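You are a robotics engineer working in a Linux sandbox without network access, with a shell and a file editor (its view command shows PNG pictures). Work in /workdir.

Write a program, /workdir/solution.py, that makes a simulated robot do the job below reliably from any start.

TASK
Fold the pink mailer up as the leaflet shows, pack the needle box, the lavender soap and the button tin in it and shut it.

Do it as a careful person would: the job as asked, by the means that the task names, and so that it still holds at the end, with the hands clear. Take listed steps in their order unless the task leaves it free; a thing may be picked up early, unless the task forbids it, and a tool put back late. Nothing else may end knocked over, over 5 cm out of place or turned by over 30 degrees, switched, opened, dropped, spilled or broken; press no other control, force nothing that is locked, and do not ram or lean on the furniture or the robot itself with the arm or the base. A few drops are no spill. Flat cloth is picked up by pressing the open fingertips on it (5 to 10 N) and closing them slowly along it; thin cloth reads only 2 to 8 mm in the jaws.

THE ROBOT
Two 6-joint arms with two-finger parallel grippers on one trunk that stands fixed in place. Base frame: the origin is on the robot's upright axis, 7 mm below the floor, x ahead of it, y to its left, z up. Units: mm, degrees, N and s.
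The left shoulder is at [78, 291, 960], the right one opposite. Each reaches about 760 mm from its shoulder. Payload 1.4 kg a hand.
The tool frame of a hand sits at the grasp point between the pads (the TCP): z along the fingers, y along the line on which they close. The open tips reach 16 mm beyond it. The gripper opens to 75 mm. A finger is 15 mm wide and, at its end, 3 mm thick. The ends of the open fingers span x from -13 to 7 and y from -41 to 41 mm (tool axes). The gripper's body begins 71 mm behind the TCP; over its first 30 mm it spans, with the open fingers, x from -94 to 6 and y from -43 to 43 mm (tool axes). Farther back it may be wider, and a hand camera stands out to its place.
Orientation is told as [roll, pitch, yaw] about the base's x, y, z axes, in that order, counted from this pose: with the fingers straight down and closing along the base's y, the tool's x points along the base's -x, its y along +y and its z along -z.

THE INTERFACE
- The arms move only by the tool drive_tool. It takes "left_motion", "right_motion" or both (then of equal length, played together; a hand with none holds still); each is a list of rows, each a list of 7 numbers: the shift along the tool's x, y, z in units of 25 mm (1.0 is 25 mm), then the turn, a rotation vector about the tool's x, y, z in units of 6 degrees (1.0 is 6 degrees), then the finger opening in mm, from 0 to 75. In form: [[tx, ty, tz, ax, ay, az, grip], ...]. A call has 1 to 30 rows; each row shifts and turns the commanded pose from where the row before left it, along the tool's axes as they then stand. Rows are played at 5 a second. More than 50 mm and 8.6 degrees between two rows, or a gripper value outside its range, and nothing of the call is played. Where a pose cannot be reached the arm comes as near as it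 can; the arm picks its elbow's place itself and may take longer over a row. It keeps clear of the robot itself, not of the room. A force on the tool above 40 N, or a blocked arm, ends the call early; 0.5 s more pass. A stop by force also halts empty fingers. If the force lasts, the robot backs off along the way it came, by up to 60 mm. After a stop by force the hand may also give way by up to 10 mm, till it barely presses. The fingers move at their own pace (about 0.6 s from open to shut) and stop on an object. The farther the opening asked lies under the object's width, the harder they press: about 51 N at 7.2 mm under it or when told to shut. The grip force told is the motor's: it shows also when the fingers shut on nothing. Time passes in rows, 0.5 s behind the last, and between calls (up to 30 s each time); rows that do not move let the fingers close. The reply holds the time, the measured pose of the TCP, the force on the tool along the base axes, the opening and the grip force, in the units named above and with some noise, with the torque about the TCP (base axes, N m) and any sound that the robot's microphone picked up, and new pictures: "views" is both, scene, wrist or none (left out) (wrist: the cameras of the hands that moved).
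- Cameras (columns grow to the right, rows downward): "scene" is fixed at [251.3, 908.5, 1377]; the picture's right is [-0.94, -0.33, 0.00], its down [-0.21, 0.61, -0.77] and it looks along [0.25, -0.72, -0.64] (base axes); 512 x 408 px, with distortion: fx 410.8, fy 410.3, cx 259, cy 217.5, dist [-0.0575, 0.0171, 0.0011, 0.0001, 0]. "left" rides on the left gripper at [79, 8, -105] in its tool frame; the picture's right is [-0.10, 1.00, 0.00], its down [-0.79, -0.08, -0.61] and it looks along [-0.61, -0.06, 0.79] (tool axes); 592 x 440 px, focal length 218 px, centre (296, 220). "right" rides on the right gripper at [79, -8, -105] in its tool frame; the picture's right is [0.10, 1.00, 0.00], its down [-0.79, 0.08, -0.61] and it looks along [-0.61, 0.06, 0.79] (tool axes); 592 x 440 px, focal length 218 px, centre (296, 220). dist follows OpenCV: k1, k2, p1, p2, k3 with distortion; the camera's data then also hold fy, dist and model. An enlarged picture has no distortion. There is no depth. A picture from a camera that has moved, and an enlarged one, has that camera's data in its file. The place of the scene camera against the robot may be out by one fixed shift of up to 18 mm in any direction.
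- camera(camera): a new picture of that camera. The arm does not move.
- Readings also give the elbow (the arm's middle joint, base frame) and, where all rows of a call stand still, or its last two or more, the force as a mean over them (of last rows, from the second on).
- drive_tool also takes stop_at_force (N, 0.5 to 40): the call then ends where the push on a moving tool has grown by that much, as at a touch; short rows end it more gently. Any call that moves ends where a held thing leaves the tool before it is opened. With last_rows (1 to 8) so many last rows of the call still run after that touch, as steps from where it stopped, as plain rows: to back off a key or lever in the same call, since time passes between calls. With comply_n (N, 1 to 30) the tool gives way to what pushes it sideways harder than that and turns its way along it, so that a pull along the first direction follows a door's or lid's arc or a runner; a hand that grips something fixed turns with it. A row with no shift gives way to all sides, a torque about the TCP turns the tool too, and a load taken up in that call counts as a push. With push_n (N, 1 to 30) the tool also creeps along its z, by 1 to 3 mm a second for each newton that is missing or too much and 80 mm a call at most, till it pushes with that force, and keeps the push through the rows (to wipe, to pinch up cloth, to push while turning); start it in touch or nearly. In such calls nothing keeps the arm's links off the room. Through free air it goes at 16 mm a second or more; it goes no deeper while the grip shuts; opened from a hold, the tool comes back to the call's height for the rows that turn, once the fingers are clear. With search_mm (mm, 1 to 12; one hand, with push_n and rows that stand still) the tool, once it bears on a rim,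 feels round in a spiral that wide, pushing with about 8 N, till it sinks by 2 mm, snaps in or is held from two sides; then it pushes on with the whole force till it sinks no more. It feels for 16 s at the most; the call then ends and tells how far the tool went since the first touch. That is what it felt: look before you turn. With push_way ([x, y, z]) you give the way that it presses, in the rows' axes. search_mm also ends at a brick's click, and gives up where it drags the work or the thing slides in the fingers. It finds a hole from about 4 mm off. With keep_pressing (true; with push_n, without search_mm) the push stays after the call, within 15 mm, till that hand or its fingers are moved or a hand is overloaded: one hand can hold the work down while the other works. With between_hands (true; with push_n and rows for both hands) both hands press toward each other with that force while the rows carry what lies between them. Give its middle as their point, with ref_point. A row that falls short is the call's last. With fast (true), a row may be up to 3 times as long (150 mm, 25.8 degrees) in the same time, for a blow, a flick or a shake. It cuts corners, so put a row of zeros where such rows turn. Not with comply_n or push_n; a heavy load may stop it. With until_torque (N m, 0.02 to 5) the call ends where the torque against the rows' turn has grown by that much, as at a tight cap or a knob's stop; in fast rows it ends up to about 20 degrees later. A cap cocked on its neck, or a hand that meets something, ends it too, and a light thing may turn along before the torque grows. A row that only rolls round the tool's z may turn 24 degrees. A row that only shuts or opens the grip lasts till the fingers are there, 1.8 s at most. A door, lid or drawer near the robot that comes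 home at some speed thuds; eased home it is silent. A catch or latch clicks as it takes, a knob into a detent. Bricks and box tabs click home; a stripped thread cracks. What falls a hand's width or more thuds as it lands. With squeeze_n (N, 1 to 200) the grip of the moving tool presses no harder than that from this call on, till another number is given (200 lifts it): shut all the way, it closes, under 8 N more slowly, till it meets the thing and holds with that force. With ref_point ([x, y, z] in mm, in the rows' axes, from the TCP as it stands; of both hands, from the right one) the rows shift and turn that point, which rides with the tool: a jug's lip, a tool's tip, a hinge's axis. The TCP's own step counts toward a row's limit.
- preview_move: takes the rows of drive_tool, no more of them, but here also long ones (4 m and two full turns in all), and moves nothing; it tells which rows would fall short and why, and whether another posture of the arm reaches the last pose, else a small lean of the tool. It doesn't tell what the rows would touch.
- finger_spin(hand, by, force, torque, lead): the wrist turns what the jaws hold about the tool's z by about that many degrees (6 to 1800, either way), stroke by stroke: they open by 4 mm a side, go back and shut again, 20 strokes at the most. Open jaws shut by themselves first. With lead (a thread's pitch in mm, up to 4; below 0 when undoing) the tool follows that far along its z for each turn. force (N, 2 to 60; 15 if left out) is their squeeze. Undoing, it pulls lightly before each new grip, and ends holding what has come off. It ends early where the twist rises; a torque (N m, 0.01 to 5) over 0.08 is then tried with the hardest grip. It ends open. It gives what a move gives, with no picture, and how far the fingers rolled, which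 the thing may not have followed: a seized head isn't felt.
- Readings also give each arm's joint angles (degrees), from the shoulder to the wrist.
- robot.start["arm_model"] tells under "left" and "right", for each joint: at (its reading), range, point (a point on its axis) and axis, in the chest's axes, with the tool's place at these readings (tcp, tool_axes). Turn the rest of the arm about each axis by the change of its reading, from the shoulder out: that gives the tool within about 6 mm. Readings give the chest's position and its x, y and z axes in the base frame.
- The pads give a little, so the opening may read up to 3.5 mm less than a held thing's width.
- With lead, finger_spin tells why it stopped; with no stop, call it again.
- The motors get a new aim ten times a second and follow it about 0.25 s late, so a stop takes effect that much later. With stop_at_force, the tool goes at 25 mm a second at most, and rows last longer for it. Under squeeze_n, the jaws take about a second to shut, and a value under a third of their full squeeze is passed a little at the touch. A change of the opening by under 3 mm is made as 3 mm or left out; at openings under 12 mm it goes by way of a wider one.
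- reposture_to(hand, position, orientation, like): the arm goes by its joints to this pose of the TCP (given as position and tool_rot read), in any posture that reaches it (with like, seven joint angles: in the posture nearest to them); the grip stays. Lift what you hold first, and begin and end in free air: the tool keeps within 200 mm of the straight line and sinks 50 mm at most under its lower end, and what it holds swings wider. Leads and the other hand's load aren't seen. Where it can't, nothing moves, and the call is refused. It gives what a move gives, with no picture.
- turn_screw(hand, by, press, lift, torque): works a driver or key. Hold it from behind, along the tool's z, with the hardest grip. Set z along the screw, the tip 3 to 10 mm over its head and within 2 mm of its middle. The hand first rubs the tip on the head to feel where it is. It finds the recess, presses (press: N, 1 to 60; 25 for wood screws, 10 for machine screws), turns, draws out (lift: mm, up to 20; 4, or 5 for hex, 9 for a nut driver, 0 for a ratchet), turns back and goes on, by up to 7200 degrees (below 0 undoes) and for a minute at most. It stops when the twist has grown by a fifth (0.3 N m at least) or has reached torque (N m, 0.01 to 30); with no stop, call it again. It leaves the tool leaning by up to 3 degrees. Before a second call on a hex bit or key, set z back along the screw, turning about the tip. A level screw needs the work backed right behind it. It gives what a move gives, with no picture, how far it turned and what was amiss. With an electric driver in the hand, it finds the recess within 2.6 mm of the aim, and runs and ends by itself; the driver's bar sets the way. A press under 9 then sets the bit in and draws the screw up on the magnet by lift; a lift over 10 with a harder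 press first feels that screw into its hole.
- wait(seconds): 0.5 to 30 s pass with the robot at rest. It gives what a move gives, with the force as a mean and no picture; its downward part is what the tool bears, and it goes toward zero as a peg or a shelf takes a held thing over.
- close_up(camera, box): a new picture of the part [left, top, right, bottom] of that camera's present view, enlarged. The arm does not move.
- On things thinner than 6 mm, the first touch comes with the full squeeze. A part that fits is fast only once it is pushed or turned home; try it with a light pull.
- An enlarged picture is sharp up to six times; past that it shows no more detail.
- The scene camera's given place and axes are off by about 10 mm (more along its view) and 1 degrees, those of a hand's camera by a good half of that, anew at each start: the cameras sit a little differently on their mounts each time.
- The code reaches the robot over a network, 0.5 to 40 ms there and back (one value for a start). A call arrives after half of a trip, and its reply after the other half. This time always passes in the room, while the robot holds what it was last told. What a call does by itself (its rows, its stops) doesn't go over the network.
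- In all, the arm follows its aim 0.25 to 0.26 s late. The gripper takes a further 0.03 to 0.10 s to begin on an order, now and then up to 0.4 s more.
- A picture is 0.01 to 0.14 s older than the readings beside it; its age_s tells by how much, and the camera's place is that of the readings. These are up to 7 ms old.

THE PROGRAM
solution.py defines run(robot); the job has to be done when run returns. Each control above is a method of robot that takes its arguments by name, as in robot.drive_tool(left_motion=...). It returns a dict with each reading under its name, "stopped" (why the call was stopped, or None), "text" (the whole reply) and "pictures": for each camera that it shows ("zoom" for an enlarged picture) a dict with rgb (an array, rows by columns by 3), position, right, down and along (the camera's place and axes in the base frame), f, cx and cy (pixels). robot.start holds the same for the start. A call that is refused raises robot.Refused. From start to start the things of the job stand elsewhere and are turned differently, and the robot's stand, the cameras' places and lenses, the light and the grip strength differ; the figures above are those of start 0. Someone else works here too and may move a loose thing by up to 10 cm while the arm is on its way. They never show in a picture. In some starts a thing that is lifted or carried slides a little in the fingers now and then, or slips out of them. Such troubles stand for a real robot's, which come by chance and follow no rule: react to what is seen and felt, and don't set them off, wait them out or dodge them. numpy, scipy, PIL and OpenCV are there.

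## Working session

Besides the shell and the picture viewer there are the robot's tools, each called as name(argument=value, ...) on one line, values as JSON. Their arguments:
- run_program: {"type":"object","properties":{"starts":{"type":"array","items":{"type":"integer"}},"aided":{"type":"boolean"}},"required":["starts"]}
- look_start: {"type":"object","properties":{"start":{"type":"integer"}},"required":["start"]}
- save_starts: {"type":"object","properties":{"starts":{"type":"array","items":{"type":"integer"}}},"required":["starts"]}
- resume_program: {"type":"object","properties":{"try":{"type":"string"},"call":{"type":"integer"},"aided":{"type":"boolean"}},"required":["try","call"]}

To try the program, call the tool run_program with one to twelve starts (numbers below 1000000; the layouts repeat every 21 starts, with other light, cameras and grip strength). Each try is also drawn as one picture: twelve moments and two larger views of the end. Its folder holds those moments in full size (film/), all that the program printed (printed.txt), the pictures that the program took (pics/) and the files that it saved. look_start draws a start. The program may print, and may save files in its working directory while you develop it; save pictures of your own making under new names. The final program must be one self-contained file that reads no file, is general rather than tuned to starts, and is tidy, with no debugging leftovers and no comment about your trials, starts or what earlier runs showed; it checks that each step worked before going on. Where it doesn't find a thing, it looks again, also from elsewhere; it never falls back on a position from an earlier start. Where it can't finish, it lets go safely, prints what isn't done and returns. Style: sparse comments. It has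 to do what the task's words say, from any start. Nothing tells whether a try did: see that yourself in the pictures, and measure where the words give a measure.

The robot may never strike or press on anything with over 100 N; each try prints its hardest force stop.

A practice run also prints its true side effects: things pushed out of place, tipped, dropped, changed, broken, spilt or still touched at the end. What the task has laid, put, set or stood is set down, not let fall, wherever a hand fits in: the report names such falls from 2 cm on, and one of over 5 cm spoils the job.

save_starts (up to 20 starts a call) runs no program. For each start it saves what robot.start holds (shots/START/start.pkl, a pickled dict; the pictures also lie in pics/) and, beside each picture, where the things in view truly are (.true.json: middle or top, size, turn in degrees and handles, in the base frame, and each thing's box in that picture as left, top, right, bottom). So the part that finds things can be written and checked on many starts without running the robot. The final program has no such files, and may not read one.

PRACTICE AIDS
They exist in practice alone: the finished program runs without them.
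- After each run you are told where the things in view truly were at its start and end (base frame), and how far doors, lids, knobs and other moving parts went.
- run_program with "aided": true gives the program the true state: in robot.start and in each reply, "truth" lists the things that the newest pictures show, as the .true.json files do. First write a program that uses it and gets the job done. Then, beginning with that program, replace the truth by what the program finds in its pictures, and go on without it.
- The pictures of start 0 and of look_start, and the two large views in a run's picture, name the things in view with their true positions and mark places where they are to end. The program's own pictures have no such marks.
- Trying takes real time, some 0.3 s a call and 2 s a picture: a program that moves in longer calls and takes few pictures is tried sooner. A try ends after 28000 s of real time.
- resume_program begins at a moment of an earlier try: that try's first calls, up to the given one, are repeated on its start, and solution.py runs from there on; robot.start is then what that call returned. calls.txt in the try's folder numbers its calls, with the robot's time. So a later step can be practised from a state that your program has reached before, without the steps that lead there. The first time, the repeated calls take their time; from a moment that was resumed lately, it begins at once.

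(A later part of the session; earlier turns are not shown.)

```bash
cd /workdir && sed -n '742,780p' runs/137_start140/calls.txt | cut -c1-160; ls runs/137_start140/pics | tail -30 | tr '\n' ' '; python3 - <<'EOF'
import glob,json,numpy as np
for s in range(21):
    T={}
    for f in glob.glob(f'/workdir/shots/{s}/pics/*.true.json'):
        d=json.load(open(f));L=d if isinstance(d,list) else d.get('things',d)
        for t in L: T[t['name']]=t
    b=[t for n,t in T.items() if 'board' in n]
    if not b: continue
    b=b[0];a=np.radians(b['yaw']);R=np.array([[np.cos(a),-np.sin(a)],[np.sin(a),np.cos(a)]])
    print(s,b.get('size'),[ (n[:3],((np.array(T[n]['centre'][:2])-b['centre'][:2])@R).round().tolist()) for n in('needle box','lavender soap','button tin') if n in T])
EOF
```

```text
742 1840.9 s close_up
743 1846.3 s drive_tool
744 1852.9 s drive_tool
745 1853.7 s drive_tool
746 1854.7 s drive_tool
747 1854.7 s camera
748 1854.7 s camera
749 1856.0 s drive_tool
750 1857.7 s drive_tool
751 1859.0 s drive_tool
752 1860.8 s drive_tool
753 1866.7 s drive_tool
754 1872.7 s drive_tool
755 1872.7 s camera
756 1872.7 s camera
757 1872.7 s close_up
758 1879.2 s drive_tool
759 1885.3 s drive_tool
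760 1885.3 s camera
761 1885.3 s camera
762 1885.3 s close_up
763 1891.4 s drive_tool
764 1898.0 s drive_tool
765 1899.9 s drive_tool
766 1900.6 s drive_tool
767 1900.6 s camera
768 1900.6 s camera
769 1901.9 s drive_tool
770 1903.6 s drive_tool
771 1904.9 s drive_tool
772 1906.7 s drive_tool
773 1912.6 s drive_tool
774 1918.5 s drive_tool
775 1918.5 s camera
776 1918.5 s camera
777 1918.6 s close_up
778 1925.4 s drive_tool
779 1932.2 s drive_tool
780 1934.1 s drive_tool
905_right.json 905_right.png 906_zoom.json 906_zoom.png 912_left.json 912_left.png 913_left.json 913_left.png 920_left.json 920_left.png 921_right.json 921_right.png 922_zoom.json 922_zoom.png 926_left.json 926_left.png 927_right.json 927_right.png 928_zoom.json 928_zoom.png 934_left.json 934_left.png 935_left.json 935_left.png 943_left.json 943_left.png 944_right.json 944_right.png 945_zoom.json 945_zoom.png 0 [130.0, 290.0, 8.0] [('nee', [0.0, 0.0]), ('lav', [0.0, 94.0]), ('but', [0.0, -95.0])]
1 [130.0, 290.0, 8.0] [('nee', [0.0, 0.0]), ('lav', [1.0, 95.0]), ('but', [0.0, -95.0])]
4 [130.0, 290.0, 8.0] [('nee', [0.0, 0.0]), ('lav', [-1.0, 95.0]), ('but', [0.0, -95.0])]
9 [130.0, 290.0, 8.0] [('nee', [0.0, 0.0]), ('lav', [-0.0, 95.0]), ('but', [0.0, -96.0])]
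10 [130.0, 290.0, 8.0] [('nee', [0.0, 0.0]), ('lav', [-1.0, 94.0]), ('but', [1.0, -96.0])]
11 [130.0, 290.0, 8.0] [('nee', [0.0, 0.0]), ('lav', [-0.0, 95.0]), ('but', [0.0, -94.0])]
12 [130.0, 290.0, 8.0] [('nee', [0.0, 0.0]), ('lav', [0.0, 95.0]), ('but', [-0.0, -95.0])]
13 [130.0, 290.0, 8.0] [('nee', [0.0, 0.0]), ('lav', [0.0, 94.0]), ('but', [-1.0, -95.0])]
15 [130.0, 290.0, 8.0] [('nee', [0.0, 0.0]), ('lav', [-1.0, 95.0]), ('but', [1.0, -95.0])]
20 [130.0, 290.0, 8.0] [('nee', [0.0, 0.0]), ('lav', [0.0, 94.0]), ('but', [-0.0, -96.0])]
```

```bash
cd /workdir && ls runs/137_start140/over* && cat > exp/o1.py <<'EOF'
exec(open('/workdir/exp/sim.py').read())
import glob
ims=[]
for f in sorted(glob.glob('/workdir/runs/137_start140/over*.views'))[1:5]:
    H=fake_job('137_start140/742');v=load_views(H.rig,f)[0];d=pickle.load(open(f[:-5]+'pkl','rb'));print(f[-14:],d if len(str(d))<600 else list(d))
    th=H.things[1];pink,warm,bright=np.moveaxis(v.tones,2,0);m=th.colour(pink,warm,bright)
    im=v.rgb[...,::-1].copy();im2=im.copy();im2[m]=(0,255,0);ims.append(np.vstack([im,im2]))
cv2.imwrite('/workdir/v/a.png',np.hstack(ims[:3]))
EOF
OMP_NUM_THREADS=1 python3 exp/o1.py; grep -n "def things_to_pack" -A14 src/30_model.py;  grep -n "^class Thing" -A24 src/30_model.py; grep -n "_snap" -A8 exp/*.py | head -30
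```

```text
runs/137_start140/over0699.pkl
runs/137_start140/over0699.views
runs/137_start140/over0747.pkl
runs/137_start140/over0747.views
runs/137_start140/over0767.pkl
runs/137_start140/over0767.views
runs/137_start140/over0788.pkl
runs/137_start140/over0788.views
runs/137_start140/over0807.pkl
runs/137_start140/over0807.views
runs/137_start140/over0827.pkl
runs/137_start140/over0827.views
runs/137_start140/over0848.pkl
runs/137_start140/over0848.views
runs/137_start140/over0870.pkl
runs/137_start140/over0870.views
over0747.views ['guess', 'true', 'T']
over0767.views ['guess', 'true', 'T']
over0788.views ['guess', 'true', 'T']
over0807.views ['guess', 'true', 'T']
222:def things_to_pack():
223-    def green(pink, warm, bright):
224-        return (pink < -0.32) & (warm > -0.15) & (bright > 3.1)
225-
226-    def purple(pink, warm, bright):
227-        return (pink > 0.3) & (pink - 1.5 * warm > 0.32) & (bright > 3.5)
228-
229-    def blue(pink, warm, bright):
230-        return (warm < -0.16) & (pink > -0.25) & (pink < 0.15 - 0.4 * warm) & (bright - warm > 3.7)
231-
232-    # The lid's wings and tuck come down along the walls: the things keep well off these, the tin on the other two.
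233-    return [Thing('needle box', (85, 45, 16), (-31, 5, 10), green), Thing('lavender soap', (75, 50, 17), (29, 8, 10), purple),
234-            Thing('button tin', (51, 51, 17), (0, 8, 26), blue)]
235-
236-
201:class Thing:
202-    """One of the things to pack: its size, its place in the mailer, its colour and where it was last seen."""
203-
204-    def __init__(self, name, size, slot, colour):
205-        self.name, self.size, self.slot, self.colour = name, vec(*size), slot, colour
206-        self.round = size[0] == size[1]
207-        self.middle, self.yaw, self.packed = None, 0.0, False
208-        rim = [heading(angle) for angle in range(0, 360, 15)] if self.round else [X + Y, X - Y, Y - X, -X - Y]
209-        self.corners = np.vstack([rim + Z, rim - Z]) * self.size / 2
210-
211-    @property
212-    def axes(self):
213-        return turn(Z * self.yaw)
214-
215-    def distance(self, points):
216-        spots = (points - self.middle) @ self.axes
217-        if self.round:
218-            spots = np.linalg.norm(spots[..., :2], axis=-1, keepdims=True) * X + spots * Z
219-        return box_distance(spots, 0, self.size / 2)
220-
221-
222-def things_to_pack():
223-    def green(pink, warm, bright):
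224-        return (pink < -0.32) & (warm > -0.15) & (bright > 3.1)
225-
exp/dbg.py:122:def _snap(H,arm,tag,thing=None):
exp/dbg.py-123-    if DRY: return
exp/dbg.py-124-    v=H.rig.view(arm);n=callno(H);S=H.rig.robot;save_views([v],f'{tag}{n:04d}.views');T={k:t for k,t in S.T.items() if t['n']>=S.moved}
exp/dbg.py-125-    pickle.dump(dict(guess=H.mailer.state,true=true_mailer(H).state,T=T),open(f'{tag}{n:04d}.pkl','wb'))
exp/dbg.py-126-    if thing and thing.name in T:
exp/dbg.py-127-        t=T[thing.name];m=S.mailer()
exp/dbg.py-128-        if tag=='after': print('put',m.local(vec(*t['centre'])).round(),round((t['yaw']-m.yaw)%180-90),t['tilt'],end=' ')
exp/dbg.py-129-        else: print(tag,((to_own(H,t['centre'])-arm.tip)@arm.pose[1]).round(),end=' ')
exp/dbg.py:130:Hands.snap=_snap
exp/dbg.py-131-def verbose():
exp/dbg.py-132-    b=Hands.begin
exp/dbg.py-133-    def begin(H,plan):
exp/dbg.py-134-        if plan.path: plan_of(H,(plan.hold or [])+plan.path)
exp/dbg.py-135-        r=b(H,plan);H.holder and H.note(H.holder,'.hold');return r
exp/dbg.py-136-    Hands.begin=begin
exp/dbg.py-137-def loud(name):
exp/dbg.py-138-    f=getattr(Job,name)
```

View /workdir/v/a.png

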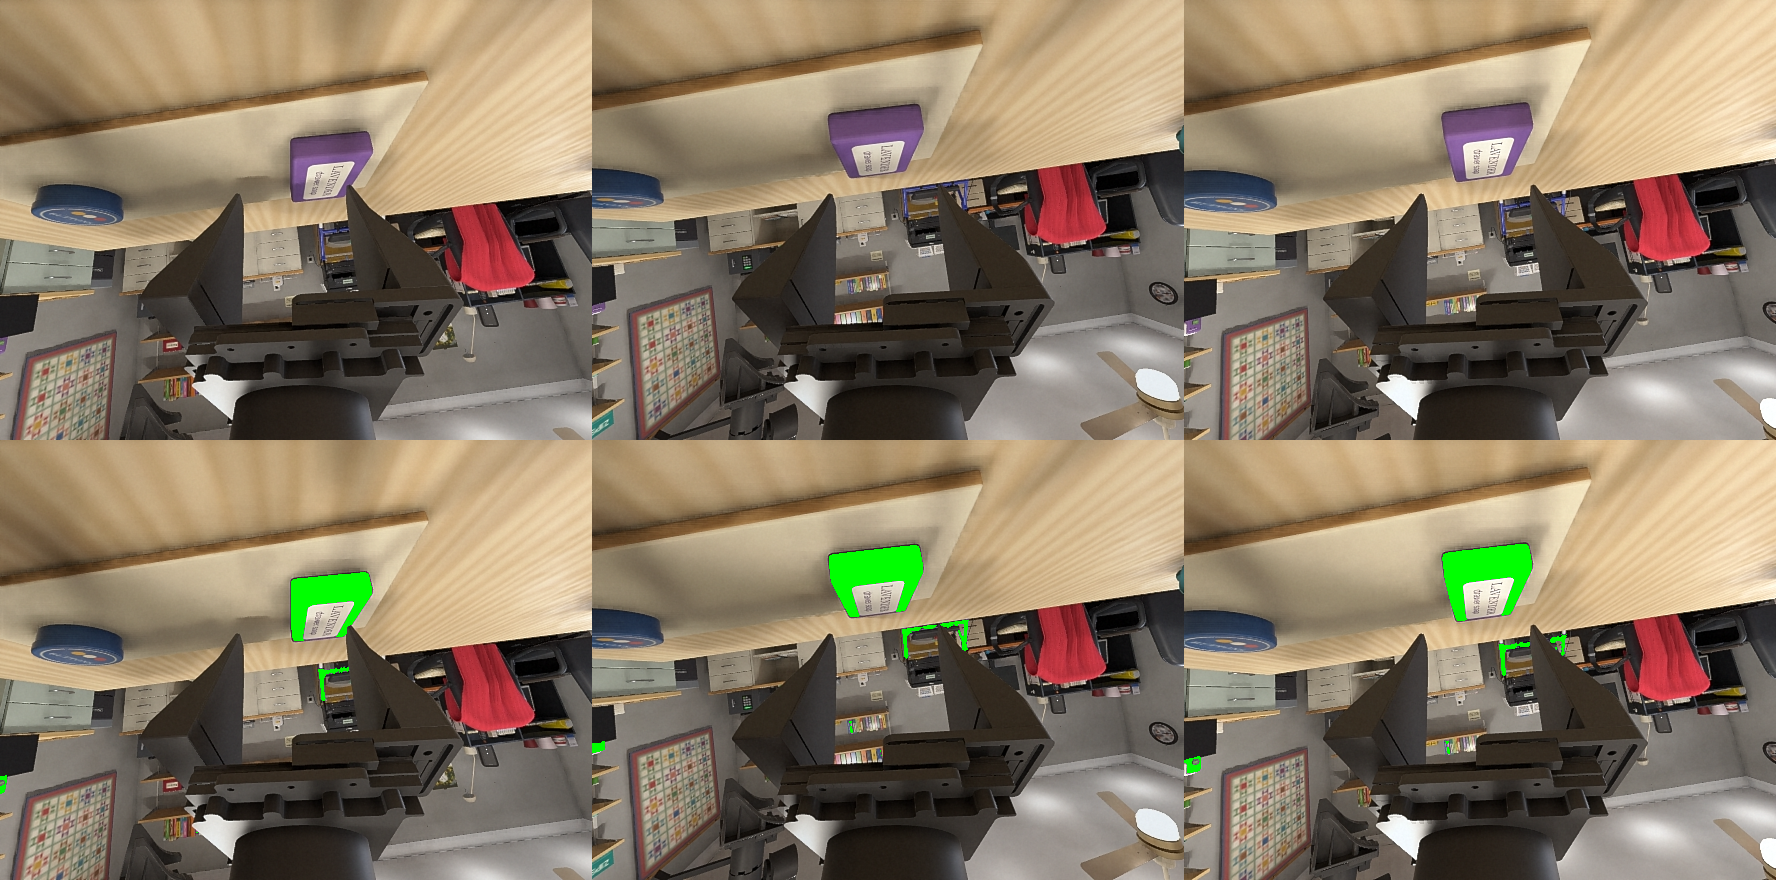

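```bash
cd /workdir && cat > exp/o2.py <<'EOF'
exec(open('/workdir/exp/sim.py').read())
import glob
for f in sorted(glob.glob('/workdir/runs/137_start140/over*.views'))[1:]:
    H=fake_job('137_start140/742');v=load_views(H.rig,f)[0];d=pickle.load(open(f[:-5]+'pkl','rb'))
    th=H.things[1];th.middle=to_own(H,d['T'][th.name]['centre']);pink,warm,bright=np.moveaxis(v.tones,2,0);m=th.colour(pink,warm,bright)
    mask = cv2.morphologyEx(m.astype(np.uint8), cv2.MORPH_CLOSE, np.ones((5, 5)))
    c=max(cv2.findContours(mask, cv2.RETR_EXTERNAL, cv2.CHAIN_APPROX_SIMPLE)[0],key=cv2.contourArea)
    pixels = cv2.convexHull(c)[:, 0];ground = v.ground(pixels, th.middle[2])
    print(f[-14:],cv2.contourArea(ground[:, :2].astype(np.float32)) / th.size[:2].prod(),ground.mean(0)-th.middle,v.eye-th.middle,v.arm.side)
EOF
OMP_NUM_THREADS=1 python3 exp/o2.py; sed -n '/^def carrying/,/^def /p' src/55_strokes.py; sed -n '/def bring_near/,/def start_lid/p' src/70_job.py
```

```text
over0747.views 2.291677693505275 [ 45.1 -31.1  -0. ] [-38.6 139.5  89.7] left
over0767.views 2.78444405526941 [ 29.  -35.5  -0. ] [-15.9 139.   73.3] left
over0788.views 2.2440167770804216 [ 34.7 -27.7  -0. ] [-23.6 137.1  84.8] left
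over0807.views 2.5932599803781136 [ 28.4 -27.2  -0. ] [-15.8 138.6  72.7] left
over0827.views 2.301116605290103 [ 32.7 -25.8  -0. ] [-23.7 137.   85.9] left
over0848.views 2.405321062617066 [ 29.2 -23.2  -0. ] [-16.3 137.8  75.5] left
over0870.views 2.5721950527912627 [ 35.9 -37.9  -0. ] [-29.6 137.3  81.4] left
def carrying(shape, thing, yaw, last_yaw):
    """A stroke that takes a thing by its sides, across a yaw, and sets it down turned in its place in the mailer."""
    def lean(tools):
        return (angle_to(tools @ vec(sin(15), 0, cos(15)), -Z) / 18) ** 2

    def point(place, yaw, opening, steady=900, **more):
        return dict(at=place, options=pinching(heading(yaw + 90), (-8, 0, 8)), shape=shape, grip=thing.size[1] + opening,
                    steady=steady, step=14, wish=lean, touch=['floor', 'front', 'back'], **more)

    def hidden(tools):
        corners = thing.middle + thing.corners[::3 if thing.round else 1] @ thing.axes.T
        return np.any([shape.cast(corner, grasp + 54 * Z + tools @ EYE - corner) < 1 for corner in corners], 0)

    grasp = vec(*thing.middle[:2], shape.table + BOARD + 3)
    return [dict(point(grasp + 54 * Z, yaw, 20), wish=lambda tools: lean(tools) + 18 * hidden(tools)),
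            point(grasp, yaw, 20, 25),
            point(shape.at(*thing.slot[:2], 106), last_yaw, 0, 25, turned=turn(Z * (last_yaw - yaw)), roll=360),
            point(shape.at(*thing.slot) - 4.5 * Z, last_yaw, 7)]


def forking(shape, side):
    def bring_near(self):
        """Push the flat blank to where both hands reach it."""
        for _ in range(3):
            if self.attempt(self.arrange, lid_prying, crosswise(self.mailer), EASY - 6):
                break
        for arm in self.rig.arms:
            self.park(arm)

    def start_lid(self):
```

```bash
cd /workdir && grep -n "def ground" -A6 src/40_vision.py; grep -n "def project" -A10 src/40_vision.py; grep -n "def box_distance" -A5 src/*.py; grep -n "def table_grid" -A5 src/*.py; cat exp/walk.py; grep -n "BOARD" src/*.py | cut -c1-170; ls runs/*/over*.views | wc -l; ls runs/*/survey*.views | wc -l
```

```text
48:    def ground(self, pixels, height):
49-        rays = self.rays(pixels)
50-        return self.eye + rays * (height - self.eye[2]) / np.minimum(rays[..., 2:], -1e-3)
51-
52-    def within(self, pixels, margin=2):
53-        return ((pixels >= margin) & (pixels <= self.size - 1 - margin)).all(-1)
54-
40:    def project(self, points):
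41-        seen = (points - self.eye) @ self.axes
42-        return seen[..., :2] / np.maximum(seen[..., 2:], 1e-3) * self.f + self.middle
43-
44-    def rays(self, pixels):
45-        flat = (np.asarray(pixels, float) - self.middle) / self.f
46-        return np.concatenate([flat, np.ones(flat.shape[:-1] + (1,))], -1) @ self.axes.T
47-
48-    def ground(self, pixels, height):
49-        rays = self.rays(pixels)
50-        return self.eye + rays * (height - self.eye[2]) / np.minimum(rays[..., 2:], -1e-3)
src/10_base.py:71:def box_distance(points, middle, half):
src/10_base.py-72-    return np.linalg.norm(np.maximum(abs(points - middle) - half, 0), axis=-1)
src/10_base.py-73-
src/10_base.py-74-
src/10_base.py-75-def attitude(fingers, camera_side):
src/10_base.py-76-    """Tool axes with the fingers along one way and the camera toward another."""
src/40_vision.py:180:def table_grid(height, cell):
src/40_vision.py-181-    x, y = np.meshgrid(np.arange(0, 1000, cell), np.arange(-750, 850, cell), indexing='ij')
src/40_vision.py-182-    return np.dstack([x, y, np.full(x.shape, height)]).astype(float)
src/40_vision.py-183-
src/40_vision.py-184-
src/40_vision.py-185-def find_blank(views, height, cell=8):
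exec(open('/workdir/exp/lays.py').read())
import io
def one(n):
    o=io.StringIO();t0=time.time();notes=[]
    with contextlib.redirect_stdout(o):
        H=layout(n);H.table.tall=4*ndimage.distance_transform_edt(~ndimage.binary_opening(H.table.tall<=0,iterations=10));shifts=0
        H.arrange(lid_prying,crosswise(H.mailer),EASY-6)
        for _ in range(40):
            task=next(H.to_do(),None)
            if not task: break
            name=task[0].__name__+''.join(str(getattr(x,'name',x))[0] for x in task[1:]);k=len(o.getvalue());print('>>',name)
            try:
                task[0](*task[1:]);c=int(re.findall(r'plan (-?\d+)',o.getvalue()[k:])[-1])
                if c>=EASY+8*(name=='tuck_in'): notes.append(f'{name}={c}')
            except Trouble as e:
                notes.append(f'{name}:{e}'.replace('the hands do not reach','NO').upper());old=H.table,H.mailer.pose
                if task[0].__name__=='pack': task[1].packed=True;continue
                G=job_at((400,20,-85));G.mailer.state[5:]=H.mailer.state[5:];adopt(G.rig)
                try: getattr(G,task[0].__name__)(*task[1:])
                except Trouble: break
                H.mailer.state[5:]=G.mailer.state[5:]
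    open(f'/tmp/walk{n}.txt','w').write(o.getvalue())
    print(n,f"{H.rig.robot.robot.t:.0f}s cpu {time.time()-t0:.0f} shifts {o.getvalue().count('shift')}",*notes,flush=True)
with multiprocessing.get_context('fork').Pool(2) as P: P.map(one,[int(a) for a in sys.argv[1:]] or range(20),1)
src/42_table.py:3:CELL, BOARD = 4, 8.0
src/42_table.py:18:            pixels = view.project(grid + BOARD * Z)
src/42_table.py:32:            thing.middle = brightest_spot(thing, views, grid[top & (grid[..., 0] < 800)] + (BOARD + 9) * Z)
src/42_table.py:45:        gaps = np.hypot(self.low[index], np.maximum(points[..., 2] - self.height - BOARD, 0))
src/55_strokes.py:159:    grasp = vec(*thing.middle[:2], shape.table + BOARD + 3)
241
210
```

```bash
cd /workdir && cp solution.py /tmp/old_solution.py && cat > /tmp/e1.py <<'EOF'
exec(open('/workdir/exp/ed.py').read())
p='/workdir/src/42_table.py'
sub(p,'''            ground = view.ground(pixels, thing.middle[2])
            share = cv2.contourArea(ground[:, :2].astype(np.float32)) / thing.size[:2].prod()
            if 0.45 < share < 2.4 and np.linalg.norm(ground.mean(0) - thing.middle) < within and view.within(pixels).all():
                outlines.append((pixels @ COMPASS).max(0) + 1.6)
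''','''            reach = (pixels @ COMPASS).max(0) + 1.6
            middle = view.ground(COMPASS @ reach / 12, thing.middle[2])
            if np.linalg.norm(middle - thing.middle) < within and view.within(pixels).all():
                due = cv2.convexHull(view.project(middle + thing.corners @ thing.axes.T).astype(np.float32))
                outlines += [reach] * (0.3 < cv2.contourArea(pixels) / cv2.contourArea(due) < 1.8)
''')
sub(p,'''    def inland(self, points):''','''    def chart_board(self):
        """Add the board round the row of things, for in some light its colour is that of the table."""
        spots = np.array([thing.middle[:2] for thing in self.things])
        axes = np.linalg.svd(spots - spots.mean(0))[2].T
        grid = (table_grid(self.height, CELL)[..., :2] - spots.mean(0)) @ axes
        self.low = np.minimum(self.low, box_distance(grid, 0, BOARD_SIZE / 2))

    def inland(self, points):''')
sub(p,"CELL, BOARD = 4, 8.0\n","CELL, BOARD, BOARD_SIZE = 4, 8.0, vec(290, 130)\n")
sub('/workdir/src/50_survey.py','''            table.views = views  # DEBUG
''','''            table.chart_board()
            table.views = views  # DEBUG
''')
EOF
python3 /tmp/e1.py && ./build.sh exp/full.py && cat exp/lays.py && cat > exp/o3.py <<'EOF'
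exec(open('/workdir/exp/sim.py').read())
import glob,copy
src=open('/tmp/old_solution.py').read();a=src.index('def outlines_of');b=src.index('def locate');ns=dict(globals());exec(src[a:b],ns);old=ns['outlines_of'];new=real_outline
cnt=collections.Counter()
for f in sorted(glob.glob('/workdir/runs/1[123]*/over*.views')+glob.glob('/workdir/runs/1[123]*/above*.views')+glob.glob('/workdir/runs/1[123]*/after*.views')):
    d0=os.path.dirname(f);n=int(f[-10:-6]);tag=os.path.basename(f)[:-10]
    st=[int(os.path.basename(s)[:-6]) for s in glob.glob(d0+'/*.state')];st=[s for s in st if s<n]
    if not st: continue
    H=fake_job(d0.split('/')[-1]+f'/{max(st)}');v=load_views(H.rig,f)[0];d=pickle.load(open(f[:-5]+'pkl','rb'))
    th=next((t for t in H.things if not t.packed),None)
    if not th or th.name not in d['T']: continue
    t=d['T'][th.name];res=[]
    for fn in old,new:
        outlines_of=fn;th.middle=to_own(H,t['centre'])+vec(6,-6,0);th.yaw=t['yaw']
        res.append(bool(fn(th,v,30)) if tag=='after' else real_locate(th,[v],30))
    cnt[tag,*res]+=1
    if res[0]!=res[1]: print(f[14:],th.name,res)
print(sorted(cnt.items()))
EOF
OMP_NUM_THREADS=1 python3 exp/o3.py
```

```text
exec(open('/workdir/exp/feas.py').read())
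def layout(n):
    f=Fake();f.start=pickle.load(open(f'/workdir/shots/{n}/start.pkl','rb'));rig=Rig(Spy(f));T=truth_of(n);P=f.start['pictures']
    V=[View(P['scene'],rig)]+[View(P[a.side],rig,a) for a in rig.arms];t=T['pink mailer'];m=Mailer([*t['centre'],(t['yaw']-90)%360-270,0]+[0]*16);th=things_to_pack();tb=Table(V,m,th)
    k=next(x for x in th if x.name in T);i=th.index(k);by=T[k.name]['yaw']-(4,-5,0)[i];c=vec(*T[k.name]['centre'])-heading(by+90)*(0,95,-95)[i]
    for x,o,w in zip(th,(0,95,-95),(4,-5,0)): x.middle=c+heading(by+90)*o;x.yaw=by+w
    g=table_grid(c[2],4);tb.low=box_distance((g-c)@turn(Z*by),0,vec(65,145,9));tb.tall=4*ndimage.distance_transform_edt(~((tb.tall<=0)&(g[...,0]>650)&(g[...,0]+g[...,1]*.6>620)&(g[...,1]<560)&(tb.low>80)))
    for a in rig.arms: a.aim=a.command=chain(a.side,PARKED[a.side])[:2];a.q=PARKED[a.side]
    adopt(rig);return Job(rig,m,tb)
116_start10/after0575.views needle box [False, True]
116_start20/after0515.views needle box [False, True]
116_start3/after0521.views needle box [False, True]
118_start26/after0522.views needle box [False, True]
118_start34/after0493.views needle box [False, True]
118_start38/after0556.views needle box [False, True]
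118_start39/after0550.views needle box [False, True]
120_start30/after0526.views lavender soap [False, True]
137_start140/over0848.views lavender soap [False, True]
[(('above', False, False), 72), (('above', True, True), 122), (('after', False, False), 5), (('after', False, True), 8), (('after', True, True), 181), (('over', False, False), 11), (('over', False, True), 1), (('over', True, True), 205)]
```

```bash
cd /workdir && sed -n 1,38p src/40_vision.py && python3 - <<'EOF'
s=open('/workdir/exp/o3.py').read()
s=s.replace("th.yaw=t['yaw']\n","th.yaw=t['yaw']\n        if tag!='after': th.middle=chain(v.arm.side,v.postures[v.arm]+v.arm.offsets)[0]+(5-54*(tag=='over'))*Z\n")
s=s.replace("if res[0]!=res[1]:","if res[0]>res[1] or not res[1] and tag!='above':").replace("cnt[tag,*res]","cnt[tag,th.name[:3],*res]")
open('/workdir/exp/o3.py','w').write(s)
EOF
OMP_NUM_THREADS=1 python3 exp/o3.py
```

```text
# ---------------------------------------------------------------- seeing

class View:
    """A picture with its camera."""

    def __init__(self, picture, rig, arm=None):
        self.arm, self.rig = arm, rig
        self.rgb = np.asarray(picture['rgb'])
        self.size = vec(self.rgb.shape[1], self.rgb.shape[0])
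        self.f = vec(picture['f'], picture.get('fy', picture['f']))
        self.middle = vec(picture['cx'], picture['cy']) - 0.5
        if 'dist' in picture:
            lens = np.array([[self.f[0], 0, self.middle[0]], [0, self.f[1], self.middle[1]], [0, 0, 1]])
            self.rgb = cv2.undistort(self.rgb, lens, np.asarray(picture['dist'], float))
        axes = Rotation.from_matrix(np.array([picture[k] for k in ('right', 'down', 'along')]).T).as_matrix()
        self.told = np.array(picture['position'], float), axes
        self.postures = {each: each.q.copy() for each in rig.arms}
        self.widths = [each.width for each in rig.arms]
        if arm:
            if not hasattr(arm, 'camera'):
                tip, tool = arm.reading
                arm.camera = (self.told[0] - tip) @ tool, tool.T @ axes
            tool = axes @ arm.camera[1].T
            self.postures[arm] = solve(arm.side, self.told[0] - tool @ arm.camera[0], tool)[0]
        red, green, blue = np.moveaxis(np.log(cv2.GaussianBlur(self.rgb.astype(np.float32), (0, 0), 0.8) + 4), 2, 0)
        self.tones = np.dstack([red + blue - 2 * green, red - blue, red])  # pinkness, warmth, brightness
        self.place()

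    def place(self, slip=np.zeros(6)):
        """Work out the camera's true pose; slip is a further small shift and turn of it."""
        if self.arm:
            point, axes, _ = chain(self.arm.side, self.postures[self.arm] + self.arm.offsets)
            self.hand = point + slip[:3], turn(slip[3:]) @ axes
            self.eye = self.hand[0] + self.hand[1] @ (self.arm.camera[0] + self.arm.mount[:3])
            self.axes = self.hand[1] @ turn(self.arm.mount[3:]) @ self.arm.camera[1]
        else:
            mount = self.rig.scene_mount + slip * 0.3
            self.eye, self.axes = self.told[0] + mount[:3], turn(mount[3:]) @ self.told[1]
116_start7/over0519.views needle box [False, False]
118_start21/after0564.views lavender soap [False, False]
118_start23/after0650.views lavender soap [False, False]
118_start36/after0591.views lavender soap [False, False]
118_start36/over0523.views needle box [False, False]
118_start38/over0519.views needle box [False, False]
120_start27/after0598.views needle box [False, False]
120_start32/after0555.views lavender soap [False, False]
120_start49/over0554.views lavender soap [False, False]
120_start49/over0574.views lavender soap [False, False]
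123_start44/above0605.views needle box [True, False]
123_start70/above0581.views needle box [True, False]
123_start70/over0606.views lavender soap [False, False]
125_start102/above0567.views needle box [True, False]
125_start87/above0546.views needle box [True, False]
125_start91/over0590.views lavender soap [False, False]
125_start98/above0694.views lavender soap [True, False]
137_start129/above0583.views lavender soap [True, False]
137_start133/above0549.views needle box [True, False]
137_start133/over0584.views lavender soap [False, False]
137_start136/over0620.views lavender soap [False, False]
137_start140/over0747.views lavender soap [False, False]
137_start140/over0767.views lavender soap [False, False]
137_start140/over0788.views lavender soap [False, False]
137_start140/over0807.views lavender soap [False, False]
137_start140/over0827.views lavender soap [False, False]
137_start140/over0870.views lavender soap [False, False]
[(('above', 'but', True, True), 64), (('above', 'lav', False, False), 37), (('above', 'lav', True, False), 2), (('above', 'lav', True, True), 25), (('above', 'nee', False, False), 35), (('above', 'nee', True, False), 5), (('above', 'nee', True, True), 26), (('after', 'but', True, True), 64), (('after', 'lav', False, False), 4), (('after', 'lav', False, True), 1), (('after', 'lav', True, True), 59), (('after', 'nee', False, False), 1), (('after', 'nee', False, True), 7), (('after', 'nee', True, True), 58), (('over', 'but', True, True), 66), (('over', 'lav', False, False), 12), (('over', 'lav', True, True), 68), (('over', 'nee', False, False), 3), (('over', 'nee', True, True), 68)]
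```

```bash
cd /workdir && cat > exp/o4.py <<'EOF'
exec(open('/workdir/exp/sim.py').read())
import glob,copy
src=open('/workdir/solution.py').read();a=src.index('def locate');b=src.index('\n\n\n',a)
exec(src[a:b].replace("        best += [","        print('   misfits',[round(m[0],2) for m in misfits],end=' ')\n        best += [").replace('misfit < 1','misfit < 9'));outlines_of=real_outline
ims=[]
for f in sys.argv[1:]:
    f='/workdir/runs/'+f+'.views';d0=os.path.dirname(f);n=int(f[-10:-6]);tag=os.path.basename(f)[:-10]
    st=[int(os.path.basename(s)[:-6]) for s in glob.glob(d0+'/*.state')];st=[s for s in st if s<n]
    H=fake_job(d0.split('/')[-1]+f'/{max(st)}');v=load_views(H.rig,f)[0];d=pickle.load(open(f[:-5]+'pkl','rb'))
    th=next((t for t in H.things if not t.packed),None);t=d['T'][th.name];th.yaw=t['yaw']
    g=th.middle=chain(v.arm.side,v.postures[v.arm]+v.arm.offsets)[0]+(5-54*(tag=='over'))*Z
    print(f[14:-6],end=' ');ok=locate(th,[v],130);print(ok,'moved',th.middle-g,'err',th.middle-to_own(H,t['centre']),round(th.yaw-t['yaw'])%180,'eye',v.eye-th.middle)
    im=v.rgb[...,::-1].copy()
    for p in v.project(th.middle+th.corners@th.axes.T): cv2.circle(im,tuple(map(int,p)),2,(0,0,255),-1)
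    ims.append(im[40:280,180:440])
while len(ims)%6: ims.append(ims[0]*0)
cv2.imwrite('/workdir/v/a.png',np.vstack([np.hstack(ims[i:i+6]) for i in range(0,len(ims),6)]))
EOF
OMP_NUM_THREADS=1 python3 exp/o4.py 120_start49/over05{54,74} 123_start70/over0606 125_start91/over0590 137_start133/over0584 137_start136/over0620 137_start140/over0{747,767,788,807,848,870}
```

```text
120_start49/over0554    misfits [np.float64(3.82), np.float64(3.4)] True moved [36.8 17.1 -1.5] err [35.   5.3 -1.3] 86 eye [-105.5   96.6   82.2]
120_start49/over0574    misfits [np.float64(3.09), np.float64(2.95)] True moved [11.8 -0.3  0. ] err [18.1 -3.7 -3.7] 104 eye [-90.8 107.3  80.4]
123_start70/over0606    misfits [np.float64(0.25), np.float64(2.93)] True moved [27.2 10.4  9.2] err [29.4  9.3  8.3] 3 eye [-94.8 106.8  68.9]
125_start91/over0590    misfits [np.float64(2.88), np.float64(2.72)] True moved [43.7  4.  -0.2] err [45.   2.5 -5.1] 90 eye [-125.7  106.9   96. ]
137_start133/over0584    misfits [np.float64(2.65), np.float64(2.44)] True moved [41.7  3.9  1.6] err [40.1  1.7 -2.4] 105 eye [-130.   118.1   93.7]
137_start136/over0620    misfits [np.float64(4.99), np.float64(4.67)] True moved [-103.5   31.6   -0.1] err [-2.9 -6.2  0.6] 73 eye [  34.5 -146.7  118.8]
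137_start140/over0747    misfits [np.float64(2.62), np.float64(2.98)] True moved [ 48.6 -43.    0.7] err [ 45.1 -37.4 -11.5] 96 eye [-83.7 176.9 101.1]
137_start140/over0767    misfits [np.float64(2.2), np.float64(2.1)] True moved [  8.4 -32.1  -3.8] err [ 28.8 -34.8  -3.1] 85 eye [-44.7 173.8  76.4]
137_start140/over0788    misfits [np.float64(2.57), np.float64(2.56)] True moved [ 15.7 -19.3  -0.3] err [ 27.3 -21.2  -1.7] 95 eye [-50.9 158.3  86.5]
137_start140/over0807    misfits [np.float64(2.44), np.float64(2.27)] True moved [  9.3 -25.2  -2.7] err [ 29.9 -28.3  -2.7] 84 eye [-45.7 166.8  75.4]
137_start140/over0848    misfits [np.float64(0.34), np.float64(0.62)] True moved [ 1.5 -6.6  8.4] err [ 21.6 -10.5  11.4] 2 eye [-37.9 148.3  64. ]
137_start140/over0870    misfits [np.float64(2.51), np.float64(2.56)] True moved [ 33.5 -37.8  -1.1] err [ 38.4 -38.9  -8.3] 95 eye [-68.  176.3  89.8]
```

View /workdir/v/a.png

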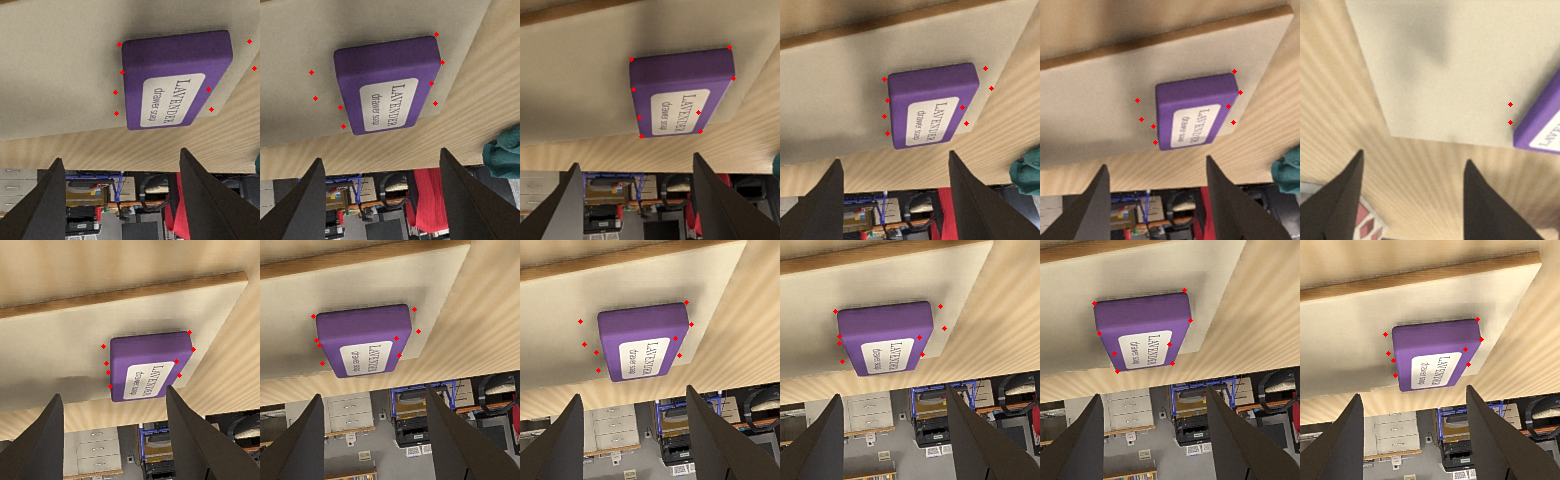

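```bash
cd /workdir && cat > /tmp/e2.py <<'EOF'
exec(open('/workdir/exp/ed.py').read())
p='/workdir/src/42_table.py'
s=open(p).read();a=s.index('def locate(')
s=s[:a]+'''def locate(thing, views, within, lean=np.eye(3)):
    """Fit a thing's place to the pictures that show it whole and near its last place; returns whether any did."""
    def fit(outlines, yaw):
        def errors(values):
            corners = values[:3] + thing.corners @ (lean @ turn(Z * values[3])).T
            return np.concatenate([(view.project(corners) @ COMPASS).max(0) - reach for view, reach in outlines])

        view, reach = outlines[0]
        values = prior = np.r_[view.ground(COMPASS @ reach / 12, thing.middle[2]), yaw]
        for _ in range(5):
            values = improve(errors, values, prior, vec(30, 30, 4, 0 if thing.round else 30), 1.0)[0]
        blur = 1.2 + 1.5 * view.f[0] / np.linalg.norm(values[:3] - view.eye)
        return np.sqrt(np.mean(errors(values) ** 2)) / blur, *values

    def best_fit(*outlines):
        return min(fit(outlines, yaw) for yaw in range(0, 1 if thing.round else 180, 45))

    best = []
    for view in views:
        misfits = [(best_fit((view, outline))[0], tuple(outline)) for outline in outlines_of(thing, view, within)]
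        best += [(view, vec(*outline)) for misfit, outline in sorted(misfits)[:1] if misfit < 1]
    if best:
        _, *middle, thing.yaw = best_fit(*best)
        thing.middle = vec(*middle)
    return bool(best)


'''
open(p,'w').write(s)
sub('/workdir/src/70_job.py',"if not locate(thing, [self.rig.view(arm)], 30):","if not locate(thing, [self.rig.view(arm)], 55):")
EOF
python3 /tmp/e2.py && ./build.sh exp/full.py && cat > exp/o3.py <<'EOF'
exec(open('/workdir/exp/sim.py').read())
import glob,copy
src=open('/tmp/old_solution.py').read();a=src.index('def outlines_of');b=src.index('\n\n\n',src.index('def locate'));ns=dict(globals());exec(src[a:b],ns);outlines_of=real_outline
cnt=collections.Counter();E=collections.defaultdict(list)
for f in sorted(glob.glob('/workdir/runs/1[23]*/over*.views')+glob.glob('/workdir/runs/1[23]*/above*.views')):
    d0=os.path.dirname(f);n=int(f[-10:-6]);tag=os.path.basename(f)[:-10]
    st=[int(os.path.basename(s)[:-6]) for s in glob.glob(d0+'/*.state')];st=[s for s in st if s<n]
    if not st: continue
    H=fake_job(d0.split('/')[-1]+f'/{max(st)}');v=load_views(H.rig,f)[0];d=pickle.load(open(f[:-5]+'pkl','rb'))
    th=next((t for t in H.things if not t.packed),None)
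    if not th or th.name not in d['T']: continue
    t=d['T'][th.name];res=[];P=[]
    g=chain(v.arm.side,v.postures[v.arm]+v.arm.offsets)[0]+(5-54*(tag=='over'))*Z
    if tag=='above':
        m=_fitted([v],H.mailer,[1.5]*len(CREASES));tm=d['T']['pink mailer'];tl=(vec(*t['centre'])-tm['centre'])@turn(Z*tm['yaw'])
    for k,(fn,w) in enumerate(((ns['locate'],30),(real_locate,55 if tag=='over' else 30))):
        th.middle=g;th.yaw=t['yaw'];res.append(fn(th,[v],w));P.append(th.middle)
        if tag=='above': E[th.name[:3],k].append(m.local(th.middle)-tl)
    cnt[tag,th.name[:3],*res]+=1
    if tag=='over' and (not res[1] or res[0] and abs(P[0]-P[1]).max()>2): print(f[14:],th.name,res,P[1]-P[0])
print(sorted(cnt.items()))
for k,e in sorted(E.items()): e=np.array(e);print(k,e.mean(0),e.std(0),abs(e).max(0))
EOF
OMP_NUM_THREADS=1 python3 exp/o3.py
```

```text
125_start91/over0590.views lavender soap [False, False] [0. 0. 0.]
137_start133/over0584.views lavender soap [False, False] [0. 0. 0.]
137_start136/over0620.views lavender soap [False, False] [0. 0. 0.]
137_start140/over0747.views lavender soap [False, False] [0. 0. 0.]
137_start140/over0767.views lavender soap [False, False] [0. 0. 0.]
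137_start140/over0788.views lavender soap [False, False] [0. 0. 0.]
137_start140/over0807.views lavender soap [False, False] [0. 0. 0.]
137_start140/over0827.views lavender soap [False, False] [0. 0. 0.]
137_start140/over0870.views lavender soap [False, False] [0. 0. 0.]
[(('above', 'but', False, False), 1), (('above', 'but', True, True), 44), (('above', 'lav', False, False), 20), (('above', 'lav', True, False), 10), (('above', 'lav', True, True), 15), (('above', 'nee', False, False), 17), (('above', 'nee', True, False), 11), (('above', 'nee', True, True), 18), (('over', 'but', True, True), 45), (('over', 'lav', False, False), 9), (('over', 'lav', False, True), 3), (('over', 'lav', True, True), 45), (('over', 'nee', True, True), 48)]
('but', 0) [0.8 0.3 1.9] [3.7 0.9 2.3] [13.6  2.5  9.8]
('but', 1) [0.8 0.3 1.9] [3.7 0.9 2.3] [13.6  2.5  9.8]
('lav', 0) [0.4 4.4 1.9] [1.2 3.8 3.2] [ 3.8 13.9  8.9]
('lav', 1) [0.6 5.5 3. ] [1.2 3.7 3.4] [ 3.8 13.9  8.9]
('nee', 0) [-0.5  3.8  0.9] [0.7 2.2 3.9] [ 2.  10.4 11.1]
('nee', 1) [-0.4  4.2  2.2] [0.7 2.5 3.9] [ 1.8 10.4 11.1]
```

```bash
cd /workdir && grep -n "def improve" -A16 src/*.py | cut -d- -f3- && OMP_NUM_THREADS=1 python3 exp/o4.py 125_start91/over0590 137_start133/over0584 137_start140/over0{747,767,788,870} 123_start44/above0605 123_start70/above0581 125_start102/above0567 125_start98/above0694 137_start129/above0583 137_start133/above0549
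```

```text
src/40_vision.py:163:def improve(errors, values, prior, spread, tolerance):
    """Robust Gauss-Newton steps on pixel errors, held to a prior; returns the values and their spread."""
    free = np.nonzero(spread)[0]
    base = errors(values)
    slope = np.stack([errors(values + 0.02 * np.eye(len(values))[i]) - base for i in free], 1) / 0.02
    hold, step = np.diag(spread[free] ** -2.0), np.zeros(len(free))
    for _ in range(5):
        weight = 0.25 / (tolerance ** 2 + (base + slope @ step) ** 2)
        normal = slope.T @ (slope * weight[:, None]) + hold
        step = np.linalg.solve(normal, hold @ (prior - values)[free] - slope.T @ (base * weight))
    values, spread = values.copy(), spread.copy()
    values[free] += step
    spread[free] = np.sqrt(np.diag(np.linalg.inv(normal)))
    errors(values)
    return values, spread


125_start91/over0590    misfits [np.float64(1.77), np.float64(2.61)] True moved [36.9  4.8  6. ] err [38.2  3.4  1.2] 8 eye [-118.9  106.1   89.7]
137_start133/over0584    misfits [np.float64(1.01), np.float64(1.37)] True moved [38.5  5.7  6.1] err [37.   3.5  2.2] 177 eye [-126.8  116.3   89.2]
137_start140/over0747    misfits [np.float64(2.73), np.float64(2.99)] True moved [ 48.  -42.7  -0.5] err [ 44.4 -37.1 -12.6] 90 eye [-83.  176.5 102.3]
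137_start140/over0767    misfits [np.float64(1.86), np.float64(2.07)] True moved [  4.3 -22.2   4.3] err [ 24.6 -25.    5. ] 172 eye [-40.6 163.9  68.3]
137_start140/over0788    misfits [np.float64(1.47), np.float64(1.8)] True moved [ 16.8 -18.3   4.8] err [ 28.4 -20.2   3.4] 174 eye [-52.  157.3  81.4]
137_start140/over0870    misfits [np.float64(2.45), np.float64(2.73)] True moved [ 32.8 -37.   -0.5] err [ 37.7 -38.1  -7.7] 94 eye [-67.3 175.5  89.2]
123_start44/above0605    misfits [np.float64(0.69), np.float64(0.7)] True moved [-5.4 -3.9 -1.3] err [8.7 0.9 0.4] 179 eye [-125.5  -34.2   49.4]
123_start70/above0581    misfits [np.float64(1.77), np.float64(1.77)] True moved [-1.8 -8.7 -1.9] err [ 5.8 -4.4  0.3] 169 eye [-121.3  -28.2   48.3]
125_start102/above0567    misfits [np.float64(0.39), np.float64(0.39)] True moved [-3.  -0.4 -4.6] err [10.8 -2.9  0.4] 178 eye [-117.6  -23.1   61.7]
125_start98/above0694    misfits [np.float64(0.3), np.float64(0.3)] True moved [-6.2 -1.9 -2.9] err [9.3 0.1 5.3] 0 eye [-117.1  -31.9   60.3]
137_start129/above0583    misfits [np.float64(0.58), np.float64(0.58)] True moved [-4.9  1.4 -2. ] err [ 8.6 -1.9  4. ] 2 eye [-128.7   -6.    49. ]
137_start133/above0549    misfits [np.float64(0.64), np.float64(0.64)] True moved [-0.1  0.7 -3. ] err [11.5 -1.1  5. ] 2 eye [-133.6  -33.8   49.6]
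```

View /workdir/v/a.png

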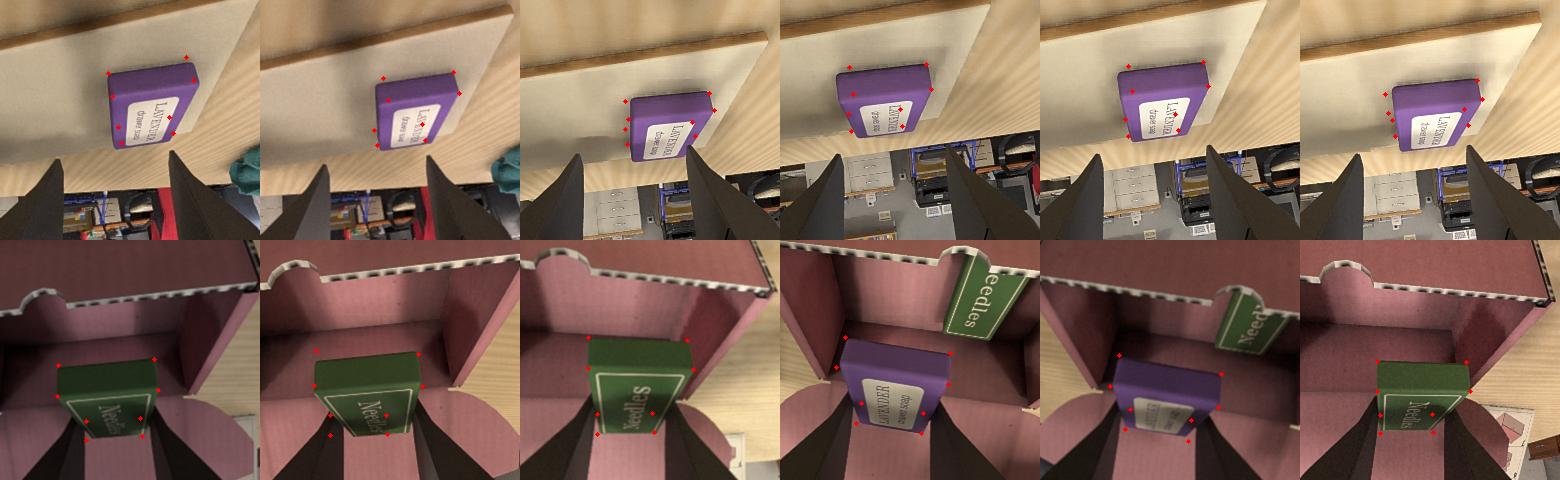

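```bash
cd /workdir && cat > /tmp/e3.py <<'EOF'
exec(open('/workdir/exp/ed.py').read())
p='/workdir/src/42_table.py'
sub(p,'''        for _ in range(5):
            values = improve(errors, values, prior, vec(30, 30, 4, 0 if thing.round else 30), 1.0)[0]
''','''        for tolerance, rise in (6, 20), (4, 20), (2, 10), (1, 4), (1, 4):
            values = improve(errors, values, prior, vec(30, 30, rise, 0 if thing.round else 30), tolerance)[0]
''')
sub('/workdir/src/70_job.py',"locate(thing, [view], 30, turned)","locate(thing, [view], 55, turned)")
EOF
python3 /tmp/e3.py && ./build.sh exp/full.py && sed -i "s/55 if tag=='over' else 30/55/" exp/o3.py && OMP_NUM_THREADS=1 python3 exp/o3.py
```

```text
125_start100/over0644.views lavender soap [True, True] [-3.8 -0.9  5. ]
137_start136/over0620.views lavender soap [False, False] [0. 0. 0.]
137_start140/over0747.views lavender soap [False, False] [0. 0. 0.]
137_start140/over0870.views lavender soap [False, False] [0. 0. 0.]
[(('above', 'but', False, True), 1), (('above', 'but', True, True), 44), (('above', 'lav', False, False), 17), (('above', 'lav', False, True), 3), (('above', 'lav', True, True), 25), (('above', 'nee', False, False), 15), (('above', 'nee', False, True), 2), (('above', 'nee', True, True), 29), (('over', 'but', True, True), 45), (('over', 'lav', False, False), 3), (('over', 'lav', False, True), 9), (('over', 'lav', True, True), 45), (('over', 'nee', True, True), 48)]
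('but', 0) [0.8 0.3 1.9] [3.7 0.9 2.3] [13.6  2.5  9.8]
('but', 1) [0.8 0.2 1.8] [3.7 0.9 2. ] [13.6  2.5  8. ]
('lav', 0) [0.4 4.4 1.9] [1.2 3.8 3.2] [ 3.8 13.9  8.9]
('lav', 1) [0.4 3.8 1.4] [1.2 3.8 2.9] [ 3.8 13.9  8.6]
('nee', 0) [-0.5  3.8  0.9] [0.7 2.2 3.9] [ 2.  10.4 11.1]
('nee', 1) [-0.5  3.8  0.5] [0.7 2.2 3.4] [ 2.  10.4  9.5]
```

```bash
cd /workdir && sed -i 's/if not locate(thing, \[self.rig.view(arm)\], 55):/if not locate(thing, [self.rig.view(arm)], 70):/' src/70_job.py && ./build.sh exp/full.py; for s in 126 128 129 131 132 133 135 136 141 144 146; do echo "--- $s $(grep -c '>>' runs/137_start$s/log.txt) steps, $(grep -c shift runs/137_start$s/log.txt) shifts"; grep -E "TROUBLE|WRONG|BOARD|STOP" runs/137_start$s/log.txt | grep -v "held thing" | cut -c1-200; tail -4 runs/137_start$s/log.txt | head -2| cut -c1-220; done; OMP_NUM_THREADS=1 python3 exp/walk.py 14 7 16 9
```

```text
--- 126 26 steps, 10 shifts
813 g0.92 l -5,-35,72 e -5,-2,-4 F -1,-0,12  
felt 91.9 == 822  ~ lid=84(92) tuck=94(88)
--- 128 26 steps, 15 shifts
plan 37 left sunk-3 TROUBLE row 2 (row 2: the arm would meet the robot's body; short by 6.0 mm and 1.0 degrees)
plan 11 right sunk0 TROUBLE row 1 (row 1: the arm can't take that pose from this posture; short by 0.0 mm and 4.0 degrees)
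889 g0.83 r 6,-38,68 e 6,-6,-7 F -1,2,10  
felt 91.8 == 897 
--- 129 28 steps, 8 shifts
>> fold_ear back 1 plan 25 right sunk-1    ## STOP 252 stopped in row 7 (left hand): the force on the tool passed its limit at 40 N (the readings are from after the stop); the commanded pose is now th
TROUBLE stopped in row 7 (left hand): the force on the tool passed its limit at 40 N (the readings are from after the stop); the commanded pose is now the measured one
plan 23 right sunk-2    ## STOP 268 stopped in row 7 (left hand): the force on the tool passed its limit at 40 N (the readings are from after the stop); the commanded pose is now the measured one
TROUBLE stopped in row 7 (left hand): the force on the tool passed its limit at 40 N (the readings are from after the stop); the commanded pose is now the measured one
839 g0.88 l -5,-33,71 e -5,-1,-5 F -2,0,12  
felt 92.1 == 847 
--- 131 27 steps, 9 shifts
>> fold_ear front 1 plan 27 right sunk0    ## STOP 216 stopped in row 7 (left hand): the force on the tool passed its limit at 40 N (the readings are from after the stop); the commanded pose is now th
TROUBLE stopped in row 7 (left hand): the force on the tool passed its limit at 40 N (the readings are from after the stop); the commanded pose is now the measured one
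833 g0.89 l -4,-38,71 e -4,-6,-5 F 2,2,11  
felt 91.9 == 842 
--- 132 25 steps, 13 shifts
862 g0.86 r 5,-40,70 e 5,-8,-6 F -2,2,8 w0.4 
felt 91.9 == 870 
--- 133 27 steps, 14 shifts
plan 17 left TROUBLE the lavender soap is not where it was
876 g0.89 l -5,-36,71 e -5,-3,-5 F 1,0,9  
felt 91.9 == 885 
--- 135 25 steps, 6 shifts
763 g0.85 r 5,-39,69 e 5,-7,-6 F 1,-1,10  
felt 92.5 == 771 
--- 136 28 steps, 12 shifts
>> pack lavender soap plan 4 right TROUBLE the lavender soap is not where it was
WRONG
901 g0.89 r -2,-36,71 e -2,-3,-5 F -1,1,12  
felt 92.8 == 909 
--- 141 26 steps, 12 shifts
>> fold_ear back 1 plan 29 right sunk-2    ## STOP 265 stopped in row 7 (left hand): the force on the tool passed its limit at 40 N (the readings are from after the stop); the commanded pose is now th
TROUBLE stopped in row 7 (left hand): the force on the tool passed its limit at 40 N (the readings are from after the stop); the commanded pose is now the measured one
845 g0.94 l -3,-35,73 e -3,-2,-3 F -0,-1,12  
felt 92.1 == 853 
--- 144 28 steps, 13 shifts
TROUBLE the right hand does not reach [ 222. -299. 1365.]
908 g0.88 l -6,-34,70 e -6,-2,-6 F -0,-1,13  
felt 91.7 == 916 
--- 146 25 steps, 9 shifts
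775 g0.84 r 3,-35,69 e 3,-3,-7 F 0,5,12  
felt 92.3 == 783 
7 1467s cpu 56 shifts 10
14 1613s cpu 86 shifts 18 fold_earb1=37
16 1362s cpu 55 shifts 7
9 1270s cpu 32 shifts 4
```

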